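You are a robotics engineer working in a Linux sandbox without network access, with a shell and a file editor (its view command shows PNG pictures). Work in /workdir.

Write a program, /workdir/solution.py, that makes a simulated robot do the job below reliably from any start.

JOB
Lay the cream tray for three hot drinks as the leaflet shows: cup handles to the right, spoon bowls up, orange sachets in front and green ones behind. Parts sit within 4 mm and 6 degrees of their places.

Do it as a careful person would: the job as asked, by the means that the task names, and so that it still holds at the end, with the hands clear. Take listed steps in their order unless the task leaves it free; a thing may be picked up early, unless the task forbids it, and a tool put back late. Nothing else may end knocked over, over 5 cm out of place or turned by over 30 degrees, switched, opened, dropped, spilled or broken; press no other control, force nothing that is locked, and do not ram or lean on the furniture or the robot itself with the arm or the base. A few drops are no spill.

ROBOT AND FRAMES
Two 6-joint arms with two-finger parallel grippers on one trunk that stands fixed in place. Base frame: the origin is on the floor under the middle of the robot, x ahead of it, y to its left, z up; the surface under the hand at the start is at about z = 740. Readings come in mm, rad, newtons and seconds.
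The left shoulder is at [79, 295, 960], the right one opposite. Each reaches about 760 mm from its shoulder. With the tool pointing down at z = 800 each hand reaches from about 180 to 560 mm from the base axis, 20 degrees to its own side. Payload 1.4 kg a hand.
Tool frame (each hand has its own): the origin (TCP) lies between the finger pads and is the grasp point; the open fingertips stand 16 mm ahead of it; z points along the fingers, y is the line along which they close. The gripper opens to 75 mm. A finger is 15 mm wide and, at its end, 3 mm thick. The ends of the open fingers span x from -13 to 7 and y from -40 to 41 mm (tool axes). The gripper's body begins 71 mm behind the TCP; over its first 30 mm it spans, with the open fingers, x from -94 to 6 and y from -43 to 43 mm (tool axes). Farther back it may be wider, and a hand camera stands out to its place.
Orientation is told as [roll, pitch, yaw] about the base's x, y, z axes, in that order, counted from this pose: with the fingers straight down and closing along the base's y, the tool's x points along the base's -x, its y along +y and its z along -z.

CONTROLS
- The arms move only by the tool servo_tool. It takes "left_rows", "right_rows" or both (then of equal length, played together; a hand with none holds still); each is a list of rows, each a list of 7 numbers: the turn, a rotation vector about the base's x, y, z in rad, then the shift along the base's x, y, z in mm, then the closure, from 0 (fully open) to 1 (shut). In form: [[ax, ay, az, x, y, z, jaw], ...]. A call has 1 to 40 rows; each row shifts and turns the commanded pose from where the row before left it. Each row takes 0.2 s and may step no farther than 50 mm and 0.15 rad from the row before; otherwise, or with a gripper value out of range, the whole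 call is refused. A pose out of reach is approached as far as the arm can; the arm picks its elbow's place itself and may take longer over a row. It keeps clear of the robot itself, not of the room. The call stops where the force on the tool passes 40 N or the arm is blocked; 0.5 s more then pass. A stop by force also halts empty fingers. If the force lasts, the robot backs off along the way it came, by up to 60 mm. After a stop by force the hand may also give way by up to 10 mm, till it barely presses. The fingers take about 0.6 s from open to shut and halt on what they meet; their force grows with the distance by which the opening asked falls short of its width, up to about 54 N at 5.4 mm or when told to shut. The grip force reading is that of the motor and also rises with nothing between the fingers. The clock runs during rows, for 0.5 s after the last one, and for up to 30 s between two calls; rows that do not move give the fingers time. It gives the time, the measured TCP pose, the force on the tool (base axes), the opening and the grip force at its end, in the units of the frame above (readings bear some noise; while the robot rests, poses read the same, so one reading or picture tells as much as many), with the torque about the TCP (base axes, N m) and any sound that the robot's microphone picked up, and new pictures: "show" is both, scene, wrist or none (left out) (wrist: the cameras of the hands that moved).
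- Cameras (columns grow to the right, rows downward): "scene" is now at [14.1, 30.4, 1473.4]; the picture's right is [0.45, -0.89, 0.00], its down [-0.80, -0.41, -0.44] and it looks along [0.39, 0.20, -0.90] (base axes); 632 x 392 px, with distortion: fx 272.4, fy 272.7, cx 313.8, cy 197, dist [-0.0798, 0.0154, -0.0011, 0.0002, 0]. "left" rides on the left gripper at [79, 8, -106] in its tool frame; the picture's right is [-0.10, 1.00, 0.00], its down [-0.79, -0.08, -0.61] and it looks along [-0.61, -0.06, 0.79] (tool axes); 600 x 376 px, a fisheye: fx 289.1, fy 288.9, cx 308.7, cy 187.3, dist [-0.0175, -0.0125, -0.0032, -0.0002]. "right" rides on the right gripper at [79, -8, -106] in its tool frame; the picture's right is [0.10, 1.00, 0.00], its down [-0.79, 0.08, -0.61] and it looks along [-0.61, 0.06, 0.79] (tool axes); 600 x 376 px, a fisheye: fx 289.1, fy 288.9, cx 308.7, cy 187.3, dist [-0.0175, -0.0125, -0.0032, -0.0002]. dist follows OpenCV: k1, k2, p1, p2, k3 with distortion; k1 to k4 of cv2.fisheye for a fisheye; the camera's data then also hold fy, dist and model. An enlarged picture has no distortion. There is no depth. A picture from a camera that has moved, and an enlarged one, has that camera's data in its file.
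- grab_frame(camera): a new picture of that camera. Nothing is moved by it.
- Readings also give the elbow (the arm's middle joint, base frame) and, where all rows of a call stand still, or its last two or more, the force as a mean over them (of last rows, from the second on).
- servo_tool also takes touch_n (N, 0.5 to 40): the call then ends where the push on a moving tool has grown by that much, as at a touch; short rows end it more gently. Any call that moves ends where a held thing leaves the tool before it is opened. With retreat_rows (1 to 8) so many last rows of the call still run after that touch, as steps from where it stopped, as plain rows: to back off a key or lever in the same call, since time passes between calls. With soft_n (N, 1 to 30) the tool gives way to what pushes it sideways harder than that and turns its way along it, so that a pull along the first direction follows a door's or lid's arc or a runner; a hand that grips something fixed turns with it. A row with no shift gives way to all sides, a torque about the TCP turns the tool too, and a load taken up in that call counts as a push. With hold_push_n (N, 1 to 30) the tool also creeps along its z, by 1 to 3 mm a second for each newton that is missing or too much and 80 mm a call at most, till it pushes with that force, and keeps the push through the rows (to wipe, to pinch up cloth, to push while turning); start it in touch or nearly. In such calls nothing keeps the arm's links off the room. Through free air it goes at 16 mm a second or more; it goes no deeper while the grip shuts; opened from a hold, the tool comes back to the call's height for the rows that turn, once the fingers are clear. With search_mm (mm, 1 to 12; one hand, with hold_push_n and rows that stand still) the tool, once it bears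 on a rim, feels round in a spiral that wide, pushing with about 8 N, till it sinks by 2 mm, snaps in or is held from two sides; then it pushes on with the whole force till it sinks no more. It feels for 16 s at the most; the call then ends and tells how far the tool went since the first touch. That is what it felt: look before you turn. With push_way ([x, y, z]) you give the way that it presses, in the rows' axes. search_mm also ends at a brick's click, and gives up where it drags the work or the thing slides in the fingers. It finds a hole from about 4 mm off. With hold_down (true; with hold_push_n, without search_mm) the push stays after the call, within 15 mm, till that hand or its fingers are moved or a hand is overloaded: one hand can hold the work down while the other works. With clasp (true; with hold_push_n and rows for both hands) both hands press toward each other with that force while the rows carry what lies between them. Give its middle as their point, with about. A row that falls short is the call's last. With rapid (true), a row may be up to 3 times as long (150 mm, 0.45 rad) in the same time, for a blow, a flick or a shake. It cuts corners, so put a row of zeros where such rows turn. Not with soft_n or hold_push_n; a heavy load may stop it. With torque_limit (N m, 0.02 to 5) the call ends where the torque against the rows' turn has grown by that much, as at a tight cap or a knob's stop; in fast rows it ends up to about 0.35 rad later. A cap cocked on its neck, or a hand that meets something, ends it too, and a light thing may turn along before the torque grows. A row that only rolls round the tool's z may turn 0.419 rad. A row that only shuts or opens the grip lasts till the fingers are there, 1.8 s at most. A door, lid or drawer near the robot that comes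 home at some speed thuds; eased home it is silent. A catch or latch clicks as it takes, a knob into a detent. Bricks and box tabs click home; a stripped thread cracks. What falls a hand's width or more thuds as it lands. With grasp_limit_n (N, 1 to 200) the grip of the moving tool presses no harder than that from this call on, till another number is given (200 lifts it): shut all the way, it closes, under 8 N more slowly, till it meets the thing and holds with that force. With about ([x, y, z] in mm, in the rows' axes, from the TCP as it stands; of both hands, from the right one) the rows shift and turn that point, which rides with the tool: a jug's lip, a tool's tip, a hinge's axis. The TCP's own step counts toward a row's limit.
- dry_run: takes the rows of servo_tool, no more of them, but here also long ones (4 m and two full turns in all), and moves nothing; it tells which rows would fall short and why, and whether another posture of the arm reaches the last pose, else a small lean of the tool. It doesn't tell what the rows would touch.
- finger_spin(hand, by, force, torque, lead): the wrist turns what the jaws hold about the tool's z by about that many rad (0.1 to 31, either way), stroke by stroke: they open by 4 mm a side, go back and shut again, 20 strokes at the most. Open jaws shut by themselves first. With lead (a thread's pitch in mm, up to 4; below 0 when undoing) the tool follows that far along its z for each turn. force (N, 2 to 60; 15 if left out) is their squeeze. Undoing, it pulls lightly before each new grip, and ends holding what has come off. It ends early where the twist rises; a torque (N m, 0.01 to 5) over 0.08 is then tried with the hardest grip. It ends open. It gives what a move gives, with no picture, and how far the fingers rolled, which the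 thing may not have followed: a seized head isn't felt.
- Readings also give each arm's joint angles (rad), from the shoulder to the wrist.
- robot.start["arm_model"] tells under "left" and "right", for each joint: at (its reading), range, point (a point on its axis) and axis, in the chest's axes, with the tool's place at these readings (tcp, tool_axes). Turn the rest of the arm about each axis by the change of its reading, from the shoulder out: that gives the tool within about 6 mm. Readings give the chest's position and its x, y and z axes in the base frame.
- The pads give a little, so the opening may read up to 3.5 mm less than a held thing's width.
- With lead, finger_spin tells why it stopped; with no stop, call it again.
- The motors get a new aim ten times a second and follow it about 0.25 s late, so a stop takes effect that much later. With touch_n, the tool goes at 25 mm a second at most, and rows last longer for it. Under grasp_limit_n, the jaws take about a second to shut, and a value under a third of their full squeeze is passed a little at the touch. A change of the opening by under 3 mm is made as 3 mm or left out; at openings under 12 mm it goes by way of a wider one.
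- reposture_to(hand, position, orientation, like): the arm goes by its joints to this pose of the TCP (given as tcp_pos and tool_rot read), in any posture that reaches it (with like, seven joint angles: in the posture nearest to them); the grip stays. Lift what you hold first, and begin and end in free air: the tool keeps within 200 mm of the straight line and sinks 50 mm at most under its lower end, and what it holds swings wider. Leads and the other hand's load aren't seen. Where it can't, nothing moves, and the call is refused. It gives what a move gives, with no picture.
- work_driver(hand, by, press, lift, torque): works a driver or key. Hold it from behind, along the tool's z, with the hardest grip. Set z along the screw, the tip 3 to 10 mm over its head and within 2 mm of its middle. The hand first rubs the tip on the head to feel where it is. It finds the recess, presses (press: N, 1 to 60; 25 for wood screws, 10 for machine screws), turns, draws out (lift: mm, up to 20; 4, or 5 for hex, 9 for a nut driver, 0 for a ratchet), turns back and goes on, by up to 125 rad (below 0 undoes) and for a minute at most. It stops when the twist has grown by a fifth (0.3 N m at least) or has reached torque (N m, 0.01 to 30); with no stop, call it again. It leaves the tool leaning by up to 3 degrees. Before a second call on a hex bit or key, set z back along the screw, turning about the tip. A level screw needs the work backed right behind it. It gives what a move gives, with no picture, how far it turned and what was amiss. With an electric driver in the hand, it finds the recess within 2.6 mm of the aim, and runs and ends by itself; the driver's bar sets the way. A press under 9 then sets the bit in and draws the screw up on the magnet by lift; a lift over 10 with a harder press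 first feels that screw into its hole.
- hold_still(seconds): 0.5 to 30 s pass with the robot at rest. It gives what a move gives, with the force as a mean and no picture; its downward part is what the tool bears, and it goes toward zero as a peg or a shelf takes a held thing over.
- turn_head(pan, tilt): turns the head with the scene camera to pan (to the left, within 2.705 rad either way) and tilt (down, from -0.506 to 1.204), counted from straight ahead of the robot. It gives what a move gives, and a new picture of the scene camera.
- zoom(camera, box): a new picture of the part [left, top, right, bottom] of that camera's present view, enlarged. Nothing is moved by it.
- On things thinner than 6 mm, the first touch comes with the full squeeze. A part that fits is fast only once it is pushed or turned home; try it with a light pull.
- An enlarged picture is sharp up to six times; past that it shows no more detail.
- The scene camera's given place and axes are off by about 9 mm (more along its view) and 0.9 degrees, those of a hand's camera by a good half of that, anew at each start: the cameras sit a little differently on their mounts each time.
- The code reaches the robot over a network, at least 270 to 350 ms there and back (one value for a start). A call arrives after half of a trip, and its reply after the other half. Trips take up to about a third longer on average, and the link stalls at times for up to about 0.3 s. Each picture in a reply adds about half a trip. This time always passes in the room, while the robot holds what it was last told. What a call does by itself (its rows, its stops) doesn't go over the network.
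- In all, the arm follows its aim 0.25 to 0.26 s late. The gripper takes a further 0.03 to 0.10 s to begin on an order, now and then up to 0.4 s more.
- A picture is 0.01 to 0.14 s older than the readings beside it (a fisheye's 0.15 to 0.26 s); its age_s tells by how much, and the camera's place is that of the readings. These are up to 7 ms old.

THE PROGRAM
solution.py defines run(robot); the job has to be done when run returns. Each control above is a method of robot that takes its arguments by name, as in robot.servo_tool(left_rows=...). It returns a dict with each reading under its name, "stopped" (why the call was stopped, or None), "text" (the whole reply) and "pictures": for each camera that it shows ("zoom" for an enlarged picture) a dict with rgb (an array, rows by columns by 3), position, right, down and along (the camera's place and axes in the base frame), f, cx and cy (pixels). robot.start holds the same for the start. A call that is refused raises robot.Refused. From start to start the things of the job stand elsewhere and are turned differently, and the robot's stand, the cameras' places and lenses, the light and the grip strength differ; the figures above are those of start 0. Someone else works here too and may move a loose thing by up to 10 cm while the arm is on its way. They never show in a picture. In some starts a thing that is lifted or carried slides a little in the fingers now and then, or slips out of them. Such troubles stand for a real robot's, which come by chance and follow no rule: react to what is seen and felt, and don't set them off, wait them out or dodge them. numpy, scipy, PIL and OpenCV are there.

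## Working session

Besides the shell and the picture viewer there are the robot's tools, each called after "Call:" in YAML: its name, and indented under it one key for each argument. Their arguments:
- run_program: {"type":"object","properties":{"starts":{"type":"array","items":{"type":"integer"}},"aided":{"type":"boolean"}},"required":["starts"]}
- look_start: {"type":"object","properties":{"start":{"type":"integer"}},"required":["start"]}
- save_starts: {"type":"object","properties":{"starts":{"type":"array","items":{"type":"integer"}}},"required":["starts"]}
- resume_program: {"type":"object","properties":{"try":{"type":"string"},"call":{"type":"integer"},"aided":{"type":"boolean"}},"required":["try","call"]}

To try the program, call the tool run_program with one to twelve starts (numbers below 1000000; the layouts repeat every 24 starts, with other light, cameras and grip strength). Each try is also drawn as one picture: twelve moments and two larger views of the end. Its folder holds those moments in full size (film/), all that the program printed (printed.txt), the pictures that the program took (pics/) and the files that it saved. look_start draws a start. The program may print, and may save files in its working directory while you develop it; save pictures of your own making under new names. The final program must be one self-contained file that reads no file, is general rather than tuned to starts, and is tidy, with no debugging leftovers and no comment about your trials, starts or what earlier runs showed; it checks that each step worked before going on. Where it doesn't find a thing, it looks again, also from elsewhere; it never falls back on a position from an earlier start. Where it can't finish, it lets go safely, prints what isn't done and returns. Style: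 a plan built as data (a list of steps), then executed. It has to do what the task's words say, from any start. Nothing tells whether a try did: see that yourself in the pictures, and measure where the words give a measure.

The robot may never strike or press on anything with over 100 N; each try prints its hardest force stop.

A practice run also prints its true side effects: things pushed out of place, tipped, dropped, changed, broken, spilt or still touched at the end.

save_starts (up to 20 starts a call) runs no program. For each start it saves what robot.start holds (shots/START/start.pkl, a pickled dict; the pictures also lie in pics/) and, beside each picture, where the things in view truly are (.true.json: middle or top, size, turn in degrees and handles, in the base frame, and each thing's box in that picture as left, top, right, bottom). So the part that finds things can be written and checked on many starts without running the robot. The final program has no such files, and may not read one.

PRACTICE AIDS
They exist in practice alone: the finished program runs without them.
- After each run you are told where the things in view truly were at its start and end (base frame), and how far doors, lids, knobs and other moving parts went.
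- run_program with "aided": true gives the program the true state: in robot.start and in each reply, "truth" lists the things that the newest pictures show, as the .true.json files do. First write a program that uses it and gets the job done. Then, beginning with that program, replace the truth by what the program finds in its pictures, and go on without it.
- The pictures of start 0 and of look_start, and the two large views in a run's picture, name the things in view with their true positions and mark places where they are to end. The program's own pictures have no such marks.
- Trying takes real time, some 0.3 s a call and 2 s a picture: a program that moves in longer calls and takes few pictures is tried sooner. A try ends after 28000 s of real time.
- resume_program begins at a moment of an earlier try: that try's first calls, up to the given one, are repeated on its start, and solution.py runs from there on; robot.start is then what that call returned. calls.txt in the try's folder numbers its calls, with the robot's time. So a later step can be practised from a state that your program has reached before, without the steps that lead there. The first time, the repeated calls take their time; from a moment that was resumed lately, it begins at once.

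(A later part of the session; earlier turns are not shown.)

```bash
cd /workdir; cat src/c_view.py src/d_shapes.py
```

```text
# ------------------------------------------------------------------ pictures and edge fitting

class View:
    """One picture with its lens, the pose of its camera, and the arm that carries the camera, if one does."""

    def __init__(self, picture, camera=None, arm=None):
        self.rgb = np.asarray(picture["rgb"], np.float32)
        self.height, self.width = self.rgb.shape[:2]
        axes = np.array([picture["right"], picture["down"], picture["along"]], float).T
        self.pose = pose(picture["position"], Rotation.from_matrix(axes).as_matrix()) if camera is None else camera
        self.arm, self.gradients = arm, {}
        self.focal = np.array([picture["f"], picture.get("fy", picture["f"])], float)
        self.centre = np.array([picture["cx"], picture["cy"]], float) - 0.5
        self.fisheye = picture.get("model") == "fisheye"
        self.dist = np.asarray(picture.get("dist", np.zeros(5)), float)

    def project(self, P):
        """Camera coordinates to pixels; what lies out of the lens's field gets far-off pixels."""
        k, xy, z = self.dist, P[..., :2], P[..., 2:]
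        if self.fisheye:
            r = np.maximum(np.hypot(xy[..., :1], xy[..., 1:]), 1e-9)
            t = np.minimum(np.arctan2(r, z), 1.5)
            t2 = t * t
            xy = xy / r * t * (1 + t2 * (k[0] + t2 * (k[1] + t2 * (k[2] + t2 * k[3]))))
        else:
            xy = xy / np.maximum(z, 1.0)
        if k.any() and not self.fisheye:
            r2 = np.minimum((xy * xy).sum(-1, keepdims=True), 3.0)
            x, y = xy[..., :1], xy[..., 1:]
            skew = np.concatenate([2 * k[2] * x * y + k[3] * (r2 + 2 * x * x),
                                   k[2] * (r2 + 2 * y * y) + 2 * k[3] * x * y], -1)
            xy = xy * (1 + r2 * (k[0] + r2 * k[1])) + skew
        return xy * self.focal + self.centre

    def pixels(self, points):
        return self.project(apply(inverse(self.pose), points))

    def rays(self, pixels):
        """Pixels to unit directions in camera coordinates."""
        pixels = np.asarray(pixels, float)
        guess = (pixels - self.centre) / self.focal
        for _ in range(12):
            r = np.maximum(np.linalg.norm(guess, axis=-1, keepdims=True), 1e-9)
            d = (np.concatenate([guess / r * np.sin(r), np.cos(r)], -1) if self.fisheye
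                 else np.concatenate([guess, np.ones_like(r)], -1))
            guess = guess + (pixels - self.project(100 * d)) / self.focal
        return unit(d)

    def sample(self, pixels, image=None):
        uv = np.asarray(pixels, np.float32)
        flat = uv.reshape(-1, 2)
        padded = np.pad(flat, ((0, -len(flat) % 256), (0, 0))).reshape(-1, 256, 2)
        out = cv2.remap(self.rgb if image is None else image, padded, None, cv2.INTER_LINEAR,
                        borderMode=cv2.BORDER_REPLICATE)
        return out.reshape(-1, *out.shape[2:])[:len(flat)].reshape(*uv.shape[:-1], *out.shape[2:])

    def gradient(self, kind, blur):
        """For each pixel the way in which an edge of this kind would face outward; its length tends to 1."""
        if (kind, blur) not in self.gradients:
            image = cv2.GaussianBlur(self.rgb, (0, 0), blur) + 10
            light = image.sum(-1, keepdims=True)
            if kind in (ANY, WHITE):
                planes = np.log(image) / 2
            elif kind in (DARK, BLACK, BRIGHT):
                planes = np.log(light) / (-2 if kind == BRIGHT else 2)
            else:
                planes = -(image @ HUES[kind])[..., None] / light
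            g = np.stack(np.gradient(planes, axis=(1, 0)), -1) * 3 * blur
            length = np.linalg.norm(g, axis=-1, keepdims=True)
            strongest = length.argmax(2)[:, :, None]
            self.gradients[kind, blur] = np.take_along_axis(g / (0.05 + length), strongest, 2)[:, :, 0].astype(np.float32)
        return self.gradients[kind, blur]

    def shows(self, pixels, border=3):
        u, v = pixels[..., 0], pixels[..., 1]
        inside = (u >= border) & (u < self.width - border) & (v >= border) & (v < self.height - border)
        return inside & (np.hypot(u - self.centre[0], v - self.centre[1]) < self.focal[0]) if self.fisheye else inside


# What changes across an edge, from its inner to its outer side: anything, the brightness, or the thing's colour.
ANY, DARK, BRIGHT, WHITE, BLACK, RED, GREEN, BLUE, YELLOW, ORANGE, PURPLE = range(11)
COLOURS = {"white": WHITE, "black": BLACK, "red": RED, "green": GREEN, "blue": BLUE, "yellow": YELLOW,
           "orange": ORANGE, "purple": PURPLE}
HUES = np.array([[0, 0, 0]] * 5 + [[1, -.5, -.5], [-.7, 1, -.3], [-.9, -.1, 1], [.75, .25, -1], [1, -.15, -.85],
                                   [.15, -1, .85]], np.float32)


def colour_share(rgb, kind):
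    """The share of these samples, which are scaled so that white is about 1, that show the colour."""
    light = rgb.mean(-1)
    chroma = (rgb - light[..., None]) / (3 * light[..., None] + 0.15)
    strength = np.linalg.norm(chroma, axis=-1)
    if kind == WHITE:
        return np.mean((strength < 0.06) & (light > 0.2), -1)
    if kind == BLACK:
        return np.mean((strength < 0.06) & (light < 0.33), -1)
    return np.mean((strength > 0.05) & (chroma @ unit(HUES[kind]) > 0.85 * strength), -1)


@dataclass
class Edges:
    """Points on a model's edges, with their tangents, outward directions, kinds and weights."""
    at: np.ndarray
    along: np.ndarray
    out: np.ndarray
    kind: np.ndarray
    weight: np.ndarray

    @staticmethod
    def of(at, along, out, kind, weight=1.0):
        n = len(at)
        return Edges(at, np.broadcast_to(along, (n, 3)), np.broadcast_to(out, (n, 3)),
                     np.broadcast_to(kind, n), np.broadcast_to(weight, n).astype(float))

    @staticmethod
    def join(parts):
        return Edges(*(np.concatenate([getattr(p, name) for p in parts]) for name in Edges.__annotations__))

    def __len__(self):
        return len(self.at)

    def __getitem__(self, chosen):
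        return Edges(*(getattr(self, name)[chosen] for name in Edges.__annotations__))

    def thinned(self, count):
        return self[np.unique(np.linspace(0, len(self) - 1, count).astype(int))]

    def moved(self, T):
        R = T[:3, :3].T
        return Edges(apply(T, self.at), self.along @ R, self.out @ R, self.kind, self.weight)


def edge_pixels(view, edges):
    """Pixels and outward unit normals of edges given in the base frame."""
    uv = view.pixels(edges.at)
    tangent = unit(view.pixels(edges.at + 0.3 * edges.along) - uv)
    normal = tangent[:, ::-1] * [1, -1]
    side = ((view.pixels(edges.at + 0.3 * edges.out) - uv) * normal).sum(1)
    return uv, normal * np.where(side < 0, -1, 1)[:, None]


def edge_strength(inner, outer, kind):
    """How well the colours (edges, samples, 3) on the two sides suit each kind of edge; 0.1 is a plain one."""
    light_in, light_out = inner.sum(-1) + 30, outer.sum(-1) + 30
    hue, kind = HUES[kind][:, None], kind[:, None]
    tint = (inner * hue).sum(-1) / light_in - (outer * hue).sum(-1) / light_out
    rise = (light_out - light_in) / (light_in + light_out)
    change = np.abs(outer - inner).sum(-1) / (light_in + light_out)
    return np.select([(kind == ANY) | (kind == WHITE), (kind == DARK) | (kind == BLACK), kind == BRIGHT],
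                     [change, rise, -rise], tint + 0.2 * change)


def find_edges(view, uv, normal, kind, reach):
    """Offset along each normal of the likeliest edge within reach (pixels), and its strength."""
    step = 0.5
    count = int(np.ceil(reach / step)) + 3
    offsets = np.arange(-count, count + 1) * step
    line = uv[:, None] + offsets[:, None] * normal[:, None]
    across = normal[:, None, ::-1] * [1, -1]
    profile = sum(view.sample(line + s * across) for s in (-1.5, -.5, .5, 1.5)) / 4
    strength = edge_strength(profile[:, :-4], profile[:, 4:], kind)
    slope = np.linalg.norm(profile[:, 4:] - profile[:, :-4], axis=-1)
    offsets = offsets[2:-2]
    peak = (slope[:, 1:-1] >= slope[:, :-2]) & (slope[:, 1:-1] > slope[:, 2:])
    merit = np.sqrt(np.maximum(strength[:, 1:-1], 0)) * peak * np.exp(-0.5 * (offsets[1:-1] / reach) ** 2)
    best = merit.argmax(1) + 1
    rows = np.arange(len(uv))
    a, b, c = slope[rows, best - 1], slope[rows, best], slope[rows, best + 1]
    fine = np.clip(0.5 * (a - c) / np.minimum(a - 2 * b + c, -1e-6), -.5, .5)
    return offsets[best] + fine * step, np.where(merit.max(1) > 0, strength[rows, best], 0)


def edge_merit(view, uv, normal, kind, blur):
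    """How well edges would suit the picture at the pixels (edges, trials, 2): a change across and none along."""
    merit = np.zeros(uv.shape[:2])
    for k in np.unique(kind):
        g, n = view.sample(uv[kind == k], view.gradient(k, blur)), normal[kind == k, None]
        across = g[..., 0] * n[..., 0] + g[..., 1] * n[..., 1]
        along = g[..., 0] * n[..., 1] - g[..., 1] * n[..., 0]
        merit[kind == k] = (np.abs(across) if k in (ANY, WHITE) else across) - 0.8 * np.abs(along)
    return merit


def best_shift(view, edges, reach):
    """The shift in the picture, within reach (pixels), that brings the edges best onto the picture's."""
    if len(edges) < 8:
        return np.zeros(2)
    edges = edges.thinned(200)
    uv, normal = edge_pixels(view, edges)
    axis = np.arange(-reach, reach + 0.1, 1.5)
    shifts = np.stack(np.meshgrid(axis, axis), -1).reshape(-1, 2)
    at = uv[:, None] + shifts
    merit = edges.weight @ (edge_merit(view, at, normal, edges.kind, 1.2) * view.shows(at, 0))
    return shifts[(merit * (1 - 0.15 * (shifts ** 2).sum(1) / reach ** 2)).argmax()]


@dataclass
class Fit:
    x: np.ndarray
    covariance: np.ndarray
    tally: dict

    def seen(self, thing):
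        """How many edge points of the thing should be in view."""
        return self.tally[thing][1]

    def support(self, thing):
        """The share of them that the pictures bear out."""
        return self.tally[thing][0] / max(self.seen(thing), 10)


NEAR, WIDE, VERY_WIDE = (4, 2.5, 1.5), (9, 6, 4, 2.5, 1.5), (14, 12, 9, 6, 4, 2.5, 1.5)


def fit_edges(pairs, outline, assume, prior, reaches, start=None):
    """Find the parameters for which the things' outlines lie on the edges in the views.

    `pairs` are (view, thing); `outline(view, thing)` gives the visible edges in the thing's frame; `assume(x)` sets
    the poses of views and things for parameters x, whose prior has zero mean and this covariance.
    """
    stiffness = np.linalg.inv(prior)
    x = np.zeros(len(prior)) if start is None else np.array(start, float)
    for reach in reaches:
        probes = []
        for step in 0.01 * np.eye(len(x)):
            assume(x + step)
            probes.append([inverse(view.pose) @ thing.pose for view, thing in pairs])
        assume(x)
        rows, gaps, weights, owners = [np.zeros((0, len(x)))], [[]], [[]], [[]]
        for i, (view, thing) in enumerate(pairs):
            edges = outline(view, thing)
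            if len(edges):
                uv, normal = edge_pixels(view, edges.moved(thing.pose))
                gap, strength = find_edges(view, uv, normal, edges.kind, reach)
                moved = view.project(apply(np.array([probe[i] for probe in probes]), edges.at))
                rows.append(((moved - uv) * normal).sum(-1).T / 0.01)
                gaps.append(gap)
                weights.append(edges.weight * np.clip((strength - 0.012) / 0.05, 0, 1))
                owners.append(np.full(len(edges), i))
        J, gap, weight, owner = np.vstack(rows), *map(np.concatenate, (gaps, weights, owners))
        dx = np.zeros(len(x))
        for scale in reach * np.array([1, .7, .5, .35, .35]):
            w = weight / (1 + ((gap - J @ dx) / scale) ** 2) ** 2 / (1.0 + 0.25 * reach) ** 2
            information = J.T @ (J * w[:, None]) + stiffness
            dx = np.linalg.solve(information, J.T @ (w * gap) - stiffness @ x)
        x = x + dx
    assume(x)
    good = (np.abs(gap - J @ dx) < 1.2) & (weight > 0.12)
    tally = {thing: np.zeros(2) for _, thing in pairs}
    for i, (_, thing) in enumerate(pairs):
        tally[thing] += good[owner == i].sum(), (owner == i).sum()
    return Fit(x, np.linalg.inv(information), tally)


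# ------------------------------------------------------------------ shapes
# Each shape has its origin under the middle of its foot, with z up.

TABLE, MAT = 740.0, 749.0
FINGERTIP = 15.5


@dataclass(eq=False)
class Solid:
    """A box, or a cylinder about its z axis."""
    frame: np.ndarray
    half: np.ndarray
    round: bool = False

    def moved(self, T):
        return Solid(T @ self.frame, self.half, self.round)

    def distance(self, points):
        p = np.abs(apply(inverse(self.frame), points))
        d = p - self.half
        if self.round:
            d = np.stack([np.hypot(p[..., 0], p[..., 1]) - self.half[0], d[..., 2]], -1)
        return np.linalg.norm(np.maximum(d, 0), axis=-1) + np.minimum(d.max(-1), 0)

    def hides(self, points, eye, margin=0.0):
        local, half = inverse(self.frame), self.half + margin
        p = apply(local, points)
        d = apply(local, eye) - p + 1e-7
        near, far = np.sort([(-half - p) / d, (half - p) / d], axis=0)
        near, far = near.max(-1), far.min(-1)
        if self.round:
            length = (d[:, :2] ** 2).sum(1)
            middle = -(p * d)[:, :2].sum(1) / length
            chord = np.sqrt(np.maximum(middle ** 2 - ((p[:, :2] ** 2).sum(1) - half[0] ** 2) / length, 0))
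            near, far = np.maximum(near, middle - chord), np.minimum(far, middle + chord)
        return (far > near) & (far > 0) & (near < 1)

    def skin(self):
        """Points all over the surface."""
        axes = [np.linspace(-h, h, int(h / 7) + 2) for h in self.half]
        if self.round:
            points = np.vstack([circle(self.half[0], z, int(self.half[0] / 2) + 6)[0] for z in axes[2]])
        else:
            points = np.array(list(product(*axes)))
        return apply(self.frame, points)


def block(x, y, half_x, half_y, bottom, top):
    return Solid(shift(x, y, (bottom + top) / 2), np.array([half_x, half_y, (top - bottom) / 2]))


def drum(radius, bottom, top, x=0.0, y=0.0):
    return Solid(shift(x, y, (bottom + top) / 2), np.array([radius, radius, (top - bottom) / 2]), True)


def facing(eye, at, normal):
    """Cosine between a surface's normal and the way to the eye."""
    return (unit(eye - at) * normal).sum(-1)


def circle(radius, z, count):
    """Points, tangents and radial directions of a level circle."""
    a = np.linspace(0, 2 * np.pi, count, endpoint=False)
    radial = np.c_[np.cos(a), np.sin(a), np.zeros(count)]
    return radius * radial + z * Z, radial[:, [1, 0, 2]] * [-1, 1, 0], radial


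def ring(radius, z, way, kind, weight=1.0, count=40):
    at, along, radial = circle(radius, z, count)
    return Edges.of(at, along, way * radial, kind, weight)


def segment(a, b, out, kind, weight=1.0, count=8):
    a, b = np.asarray(a, float), np.asarray(b, float)
    return Edges.of(a + ((np.arange(count) + 0.5) / count)[:, None] * (b - a), unit(b - a), out, kind, weight)
< truncated lines 331-398 >
...""
    return turn(Z, azimuth) @ turn(Y, -lean) @ DOWN


def tip_at(point, tool):
    """The tool, so turned, with the middle between its fingertips at the point."""
    return pose(point) @ tool @ shift(z=-FINGERTIP)


def rim_grasps(inner, outer, height, depth, flare, leans):
    """Grasps with one finger on each side of a round wall, which flares outward by so many degrees."""
    corners = np.array([(-46, 0, -31), (-15, 0, 3), (-5.5, 0, FINGERTIP), (6.5, 0, FINGERTIP), (6.5, 0, -31)])
    finger, grasps = np.vstack([np.linspace(a, b, 50) for a, b in zip(corners, corners[1:])]), []
    for way, lean in product((90, -90), leans):
        outline = apply(pinch(0, lean), finger)
        lowest = outline[:, 2].min()
        deep = next(d for d in np.arange(depth, 0, -0.5) if np.ptp(outline[outline[:, 2] < lowest + d, 0]) < 28)
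        chord = outline[outline[:, 2] < lowest + deep, 0]
        radius = (outer + np.sqrt(inner ** 2 - np.ptp(chord) ** 2 / 4)) / 2
        wall = shift(radius, 0, height) @ turn(Y, flare) @ turn(Z, way)
        grasps.append(wall @ shift(-(chord.min() + chord.max()) / 2, 0, -deep - lowest) @ pinch(0, lean))
    return grasps


def all_round(grasps):
    return [turn(Z, azimuth) @ grasp for grasp in grasps for azimuth in range(0, 360, 15)]


class Shape:
    solids = []
    grasps = []             # tool poses in its frame
    width, gap, squeeze = 0.0, 0.0, 0.0         # where it is gripped; how far the fingers open; newtons
    depth = 0.0             # how far the fingers go along it
    rise = 0.0              # how far the hand goes up as it lets go, to keep its lower finger clear
    lean = 0.0              # how far it is leaned toward the robot on its way up or down, to spare the arm's reach
    awkwardness = 0.0       # the cost of each grasp as such
    full = False            # whether it would spill
    play = (1.0, 0.5, 1.2, 0.8, 1.2, 1.0)       # how far it may shift and turn in the fingers, in tool axes
    period = 0.0            # the turn after which it looks the same again; 0 if it is round
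    rests = [[shift(z=-3)], [shift(z=-5) @ turn(axis, 15) for axis in (X, -X, Y, -Y)]]    # looked for in these, in turn
    samples = 50            # how many edge points that takes
    tips = True             # whether it is small enough to stand tilted on the mat's edge
    stable = True           # whether it stands flat when it is nearly upright
    drift = (0.4, 0.4, 0.3, 0.2, 0.2, 0.8)      # how far a fitted pose is still doubted at the next look

    def __init__(self):
        self.skin = np.vstack([solid.skin() for solid in self.solids])
        self.middle = (self.skin.min(0) + self.skin.max(0)) / 2 * Z
        self.grasps = np.array(self.grasps)
        self.radius = np.linalg.norm(self.skin - self.middle, axis=1).max()

    def body(self, eye, colour):
        raise NotImplementedError

    def marks(self, eye, colour):
        """The edges that tell the turn of a round body."""
        return None

    def edges(self, eye, colour):
        return Edges.join([part for part in (self.body(eye, colour), self.marks(eye, colour)) if part is not None])


class Furniture(Shape):
    """The large things that stand level and are not carried."""
    rests = [[turn(Z, yaw) for yaw in yaws] for yaws in ((-5, 0, 5), (-20, -15, -10, 10, 15, 20))]
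    period, tips, drift = 180.0, False, (0.5, 0.5, 0.2, 0.05, 0.05, 0.3)


class Tray(Furniture):
    FLOOR = 4.6
    SAUCER_RINGS = {"red": (-61.7, 128.0), "green": (-61.7, 0.0), "blue": (-61.7, -128.0)}
    HOLDER_RING = (72.3, 148.7)
    JAR_RINGS = {"white": (75.3, -92.15), "yellow": (75.3, -158.15)}
    RINGS = ([(*at, 32.5, 35.5, 2.1) for at in SAUCER_RINGS.values()] + [(*HOLDER_RING, 37.6, 40.2, 6.2)]
             + [(*at, 28.6, 31.4, 6.1) for at in JAR_RINGS.values()])
    RACK, RACK_HALF, RACK_TOP = (72.3, 21.0), (43.8, 71.9), 38.0
    rests, samples = [[turn(Z, yaw) for yaw in yaws] for yaws in ((-3, 0, 3), (-12, -9, -6, 6, 9, 12))], 90

    def __init__(self):
        self.rack = block(*self.RACK, *self.RACK_HALF, 0, self.RACK_TOP)
        self.solids = ([self.rack, block(0, 0, 129.6, 199.8, -5, self.FLOOR - 1)]
                       + [block(127.1 * s, 0, 2.5, 199.8, 0, 19.7) for s in (1, -1)]
                       + [block(0, 197.3 * s, 129.6, 2.5, 0, 19.7) for s in (1, -1)]
                       + [drum(outer, 0, self.FLOOR + height, x, y) for x, y, _, outer, height in self.RINGS])
        super().__init__()

    def body(self, eye, colour):
        parts = [slot_edges(*self.RACK, (7.55, 32.5), self.RACK_TOP, BRIGHT)]
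        for x, y, inner, outer, height in self.RINGS:
            parts.append(band_outline(inner, outer, self.FLOOR, self.FLOOR + height, eye - [x, y, 0], DARK).moved(shift(x, y)))
        for a, b, out, _ in rectangle(self.RACK, self.RACK_HALF, self.RACK_TOP):
            front = facing(eye, a, out) > 0
            drop = (self.FLOOR - self.RACK_TOP) * Z * front
            parts.append(segment(a + drop, b + drop, out, DARK, .5 if front else 1, 16))
        for a, b, out, _ in rectangle((0, 0), (127.6, 197.8), 17.7):
            rim = segment(0.93 * a + 0.07 * b, 0.07 * a + 0.93 * b, out, BRIGHT, 0.7, 30)
            bulge = unit(np.cross(rim.along, eye - rim.at))
            rim.at = rim.at + 2.0 * bulge * np.sign(bulge @ out)[:, None]
            parts.append(rim[facing(eye, rim.at, out) < 0.05])
        edges = Edges.join(parts)
        return edges[~self.rack.hides(edges.at, eye, -0.5)]


class SachetBox(Furniture):
    FLOOR, TOP = 4.0, 37.8
    solids = [block(0, 0, 44.1, 71.8, 0, TOP)]

    def body(self, eye, colour):
        return Edges.join([block_outline((44.1, 71.8), 1.8, self.TOP, eye, colour),
                           slot_edges(0, 0, (7.94, 32.65), self.TOP, ANY)])


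class FullSachetBox(SachetBox):
    """The box as it looks with all six sachets in it."""
    samples = 90

    def body(self, eye, colour):
        places = [shift(x, y, self.FLOOR) for x, y in slot_places(0, 0)]
        edges = Edges.join([super().body(eye, colour)]
                           + [SACHET.body(apply(inverse(T), eye), ANY).moved(T) for T in places])
        blocks = self.solids + [SACHET.solids[0].moved(T) for T in places]
        return edges[~np.any([solid.hides(edges.at + 6 * unit(eye - edges.at), eye) for solid in blocks], axis=0)]


class SpoonStand(Furniture):
    FLOOR, TOP, HOLES = 4.0, 45.5, (-42.0, 0.0, 42.0)
    solids = [block(0, 0, 60.2, 16.9, 0, TOP)]

    def body(self, eye, colour):
        return Edges.join([block_outline((60.2, 16.9), 0.5, self.TOP, eye, ANY)]
                          + [ring(5.55, self.TOP, 1, DARK, 1, 10).moved(shift(x)) for x in self.HOLES])


class Leaflet(Furniture):
    SHEET = turn(Y, 28)
    solids = [block(12, 0, 16, 213, 0, 300).moved(SHEET), block(85, 0, 70, 213, 0, 100)]
    rests = [[upright(0, 0, TABLE - MAT, yaw) for yaw in range(-21, 22, 3)]]

    def body(self, eye, colour):
        sides = [segment(a, b, out, BRIGHT if out[0] else ANY, 1, 20)
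                 for a, b, out, _ in rectangle((148.5, 0), (148.5, 210), 0)]
        return Edges.join(sides).moved(self.SHEET @ turn(Y, -90))


class Sachet(Shape):
    HEIGHT = 82.0
    solids = [block(0, 0, 3.5, 30, 0, HEIGHT)]
    grasps = [turn(Z, way) @ shift(offset, 0, height) @ pinch(0, lean) for way in (90, -90)
              for lean in range(-60, 71, 10) for offset, height in ((0, 69), (-11, 70), (11, 70), (-18, 72))]
    width, gap, squeeze, depth, lean = 7.0, 17.0, 10.0, 30.0, 12.0
    awkwardness = np.array([(grasp[1, 3] / 14) ** 2 for grasp in grasps])
    play, drift = (1.5, 0.4, 1.5, 0.7, 2.0, 1.0), (0.4, 0.4, 0.2, 0.3, 0.6, 0.8)
    period, stable = 180.0, False

    def body(self, eye, colour):
        face = np.sign(eye[0]) * 3.0
        parts = [segment((0, -28, 82.5), (0, 28, 82.5), Z, colour, 1, 14), segment((0, -28, 0), (0, 28, 0), -Z, ANY, 0.5, 10)]
        z = np.arange(2.0, 82.0, 4.0)
        for s in (1, -1):
            at = np.c_[0 * z, s * (27.8 + 2.2 * (z / 41 - 1) ** 2), z]
            parts.append(Edges.of(at, Z, s * Y, np.where(z > 49, colour, ANY), np.where(z > 49, 1, 0.5)))
        if abs(unit(eye - 49 * Z)[0]) > 0.3:
            parts += [segment((face, -16, 49.3), (face, 16, 49.3), -Z, colour, 0.5, 8),
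                      ring(9.5, 0, 1, colour, 0.5, 12).moved(shift(face, 0, 36.3) @ turn(Y, 90))]
        return Edges.join(parts)


SIDEWAYS = (-90, -80, -70, -60, 60, 70, 80, 90)


class Spoon(Shape):
    HEIGHT = 122.0
    solids = [block(0, 0, 2, 5, 0, 88), block(0, 0, 3, 11.5, 88, HEIGHT)]
    grasps = [turn(Z, way) @ tip_at((9 * np.sin(lean * DEG), 0, height - 9 * np.cos(lean * DEG)), pinch(0, lean))
              for way in (90, -90) for height, leans in ((105, range(-90, 91, 10)), (60, SIDEWAYS), (68, SIDEWAYS), (76, SIDEWAYS))
              for lean in leans]
    width, gap, squeeze, depth = 4.0, 20.0, 15.0, 26.0
    play, drift = (1.5, 0.5, 1.5, 1.0, 3.0, 2.0), (0.4, 0.4, 0.2, 0.6, 0.6, 2.0)
    period, stable = 180.0, False

    def body(self, eye, colour):
        z = np.arange(3.0, 87.0, 4.0)
        parts = [ring(1.0, 0, 1, ANY, 1, 24)]
        bowl = parts[0]
        bowl.at, bowl.along, bowl.out = (v[:, [2, 0, 1]] * scale for v, scale in
                                         ((bowl.at, [0, 11.5, 17]), (bowl.along, [0, 11.5, 17]), (bowl.out, [0, 17, 11.5])))
        bowl.at, bowl.along, bowl.out = bowl.at + 105 * Z, unit(bowl.along), unit(bowl.out)
        parts[0] = bowl[(bowl.at[:, 2] > 89) & (abs(unit(eye - 105 * Z)[0]) > 0.25)]
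        halves = np.c_[np.full(len(z), 1.6), np.interp(z, (0, 8, 45, 80), (4.0, 4.8, 3.9, 2.8)), 0 * z]
        for way in (1, -1):
            out = way * unit(np.cross(Z, eye))
            parts.append(Edges.of(np.outer(z, Z) + halves * unit(halves * out), Z, out, ANY))
        return Edges.join(parts)


class Holder(Shape):
    FLOOR, HEIGHT, TUBE_TOP = 3.0, 72.0, 57.0
    TUBES = [turn(Z, azimuth) @ shift(18.0) for azimuth in (0, 120, -120)]
    solids = [drum(36, 0, HEIGHT)]
    grasps = all_round(rim_grasps(32.8, 36, HEIGHT, 12, 0, range(-20, 71, 10)))
    width, gap, squeeze, depth = 5.5, 18.0, 25.0, 13.0
    period = 120.0

    def body(self, eye, colour):
        rim = band_outline(32.8, 36, 68, 72, eye, DARK, 48)
        return Edges.join([near_side(ring(35.2, 1, 1, colour), eye), turned_outline([(35.3, 1), (35.3, 10)], eye, colour, 0),
                           turned_outline([(35.0, 10), (35.0, 66)], eye, colour, 0),
                           rim[(rim.weight == 1) | (facing(eye, rim.at, unit(rim.at * [1, 1, 0])) < 0.2)]])

    def marks(self, eye, colour):
        edges = Edges.join([ring(9.5, self.TUBE_TOP, 1, ANY, 1, 20).moved(tube) for tube in self.TUBES])
        through_mouth = edges.at + (eye - edges.at) * (self.HEIGHT - self.TUBE_TOP) / (eye[2] - self.TUBE_TOP)
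        return edges[np.hypot(through_mouth[:, 0], through_mouth[:, 1]) < 32]


class Jar(Shape):
    HEIGHT = 50.5
    solids = [drum(27.15, 0, HEIGHT)]
    grasps = all_round([shift(z=37) @ pinch(0, lean) @ shift(z=-3) for lean in range(-20, 51, 10)])
    width, gap, squeeze, depth = 54.2, 67.0, 20.0, 28.0
    full = True

    def body(self, eye, colour):
        return Edges.join([turned_outline([(26.8, 1), (27.0, self.HEIGHT)], eye, colour),
                           near_side(ring(27.0, self.HEIGHT, 1, BRIGHT), eye), ring(23.4, self.HEIGHT, -1, BRIGHT)])


class Lid(Shape):
    SEAT, HEIGHT = 6.7, 31.0
    solids = [drum(27.2, 0, 14), drum(8, 14, HEIGHT)]
    grasps = all_round([tip_at((5 * np.sin(lean * DEG), 0, 17 + 5 * abs(np.sin(lean * DEG))), pinch(0, lean))
                        for lean in range(-20, 41, 10)])
    width, gap, squeeze, depth = 16.0, 32.0, 15.0, 15.0

    def body(self, eye, colour):
        disc = ring(27.2, 9.8, 1, colour, 1, 48)
        disc.kind = np.where(facing(eye, disc.at, disc.out) > 0.3, BRIGHT, colour)
        return Edges.join([disc[~self.solids[1].hides(disc.at, eye, 1)], ring(6, 31, 1, ANY, 0.3, 12),
                           turned_outline([(8, 17), (8, 28)], eye, ANY, 0)])


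class Saucer(Shape):
    WELL, HEIGHT = 4.7, 20.4
    solids = [drum(54.6, 12, HEIGHT), drum(45, 0, 12)]
    grasps = all_round([shift(54.6, 0, 19.4) @ turn(Y, 55) @ turn(Z, way) @ tip_at((-2.5 + 0.17 * lean, 0, -14 + 0.08 * lean), pinch(0, lean))
                        for way in (90, -90) for lean in (0, 12, 24)])
    width, gap, squeeze, depth, rise = 3.0, 12.5, 30.0, 14.0, 3.0

    def body(self, eye, colour):
        return turned_outline([(30, 1), (54.6, 18.9), (54.6, self.HEIGHT)], eye, colour, 72)


class Cup(Shape):
    HEIGHT = 52.7
    PROFILE = [(19.5, 0), (25, 8), (29.6, 15), (32.5, 25), (34.6, 38), (36.08, HEIGHT)]
    HANDLE = np.array([(36, 0, 44), (42, 0, 45.2), (48, 0, 45), (52.5, 0, 42.7), (55, 0, 39), (55.3, 0, 34.5), (54, 0, 30),
                       (47, 0, 25.5), (40, 0, 22.3), (34, 0, 19.8)], float)
    solids = [drum(36.1, 20, HEIGHT), drum(32, 0, 20), block(46, 0, 13, 3.5, 18, 49)]
    grasps = [grasp for grasp in all_round(rim_grasps(32.6, 36.1, HEIGHT, 17, 5, range(-10, 51, 10))) if grasp[0, 3] < 18]
    width, gap, squeeze, depth = 5.5, 20.0, 30.0, 18.0
    period = 360.0

    def body(self, eye, colour):
        return Edges.join([turned_outline(self.PROFILE, eye, colour), ring(32.56, self.HEIGHT, -1, colour, 1, 48)])

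    def marks(self, eye, colour):
        at = np.vstack([self.HANDLE[:-1] + share * np.diff(self.HANDLE, axis=0) for share in (0.25, 0.75)])
        along = unit(np.vstack([np.diff(self.HANDLE, axis=0)] * 2))
        out = unit(np.cross(along, eye - at))
        edges = Edges.join([Edges.of(at + 3.5 * way * out, along, way * out, colour) for way in (1, -1)])
        return edges[~drum(36.5, 15, self.HEIGHT).hides(edges.at, eye)]


class Fingers(Shape):
    """The outline of both fingers as the hand's camera sees it, in the tool frame."""

    def __init__(self, width):
        self.width = width

    def body(self, eye, colour):
        parts = []
        for s in (1, -1):
            def edge(a, b, out, count):
                return segment(*([x, s * (self.width / 2 + y), z] for x, y, z in (a, b)), out, DARK, 1, count)
            parts += [edge((6, 2.96, 13), (6, 7.5, -12.4), s * Y, 14), edge((6, 7.5, -12.4), (6, 23.4, -50.6), s * Y, 20),
                      edge((6, 23.4, -53), (6, 23.4, -63), s * Y, 5), edge((6, .8, 14.3), (6, 2, 14.3), Z, 3)]
            if self.width > 35:
                parts += [edge((5, .23, 15), (-5, .23, 15), -s * Y, 5), edge((-6, .23, 14), (-15, -.1, 3), -s * Y, 6),
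                          edge((-15, -.1, 3), (-46, 2, -31), -s * Y, 14)]
        return Edges.join(parts)


TRAY, BOX, FULL_BOX, STAND, LEAFLET = Tray(), SachetBox(), FullSachetBox(), SpoonStand(), Leaflet()
SACHET, SPOON, HOLDER, JAR, LID, SAUCER, CUP = Sachet(), Spoon(), Holder(), Jar(), Lid(), Saucer(), Cup()
```

```bash
cd /workdir; sed -n 74,146p src/d_shapes.py
```

```text
def segment(a, b, out, kind, weight=1.0, count=8):
    a, b = np.asarray(a, float), np.asarray(b, float)
    return Edges.of(a + ((np.arange(count) + 0.5) / count)[:, None] * (b - a), unit(b - a), out, kind, weight)


def rectangle(centre, half, z):
    """The four sides of a level rectangle: both ends, the outward direction and the half length."""
    for out, along, a, b in ((X, Y, *half), (-X, Y, *half), (Y, X, *half[::-1]), (-Y, X, *half[::-1])):
        middle = np.array([*centre, z]) + out * a
        yield middle - along * b, middle + along * b, out, b


def turned_outline(profile, eye, kind, count=48):
    """The silhouette of a convex turned body, whose profile (radius, z) runs from bottom to top."""
    profile = np.array(profile, float)
    slopes = [(0, -1)] + [unit([dz, -dr]) for dr, dz in np.diff(profile, axis=0)] + [(0, 1)]
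    parts = []
    for (radius, z), below, above in zip(profile, slopes, slopes[1:]):
        at, along, radial = circle(radius, z, count)
        first, second = (n[0] * radial + n[1] * Z for n in (below, above))
        parts.append(Edges.of(at, along, unit(first + second), kind)[facing(eye, at, first) * facing(eye, at, second) < 0])
    for (r0, z0), (r1, z1) in zip(profile, profile[1:]):
        cosine = (r0 + (r1 - r0) / (z1 - z0) * (eye[2] - z0)) / max(norm(eye[:2]), 1e-6)
        for way in (1, -1) if abs(cosine) < 1 else ():
            angle = np.arctan2(eye[1], eye[0]) + way * np.arccos(cosine)
            out = np.array([np.cos(angle), np.sin(angle), 0])
            steps = int((z1 - z0) / 5 * np.sqrt(1 - unit(eye - z0 * Z)[2] ** 2)) + 1
            parts.append(segment(r0 * out + z0 * Z, r1 * out + z1 * Z, out, kind, 1, steps))
    return Edges.join(parts)


def near_side(edges, eye):
    return edges[facing(eye, edges.at, unit(edges.at * [1, 1, 0])) > 0.1]


def band_outline(inner, outer, bottom, top, eye, kind, count=32):
    """The outer and inner silhouettes of a low ring."""
    parts = []
    for radius, way in ((outer, 1), (inner, -1)):
        at, along, radial = circle(radius, bottom, count)
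        away = facing(eye, at, way * radial) < 0
        parts.append(Edges.of(at + np.outer(away, Z) * (top - bottom), along, way * radial, kind, np.where(away, 1, .5)))
    return Edges.join(parts)


def block_outline(half, bottom, top, eye, kind):
    """The top edges of a block, and the lower and upright ones of its silhouette."""
    parts = []
    for a, b, out, length in rectangle((0, 0), half, top):
        parts.append(segment(a, b, out, kind, 1, int(length / 5)))
        if facing(eye, a, out) > 0.1:
            parts.append(segment(a + (bottom - top) * Z, b + (bottom - top) * Z, out, kind, 0.3, int(length / 10)))
    for sx, sy in product((1, -1), repeat=2):
        corner = np.array([sx * half[0], sy * half[1], 0])
        if facing(eye, corner, sx * X) * facing(eye, corner, sy * Y) < 0:
            parts.append(segment(corner, corner + top * Z, unit([sx, sy, 0]), kind, 1, 5))
    return Edges.join(parts)


def slot_places(x, y):
    """The six slots of a sachet rack, from the front to the back, left before right."""
    return [(x + 27.0 * row, y + 35.0 * column) for row in (-1, 0, 1) for column in (1, -1)]


def slot_edges(x, y, half, z, kind):
    return Edges.join([segment(a, b, -out, kind, 1, 7 if length > 20 else 2) for centre in slot_places(x, y)
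                       for a, b, out, length in rectangle(centre, half, z)])


def pinch(azimuth, lean):
    """A tool that closes level. Its camera looks toward the azimuth, and its fingers lean that way."""
    return turn(Z, azimuth) @ turn(Y, -lean) @ DOWN
```

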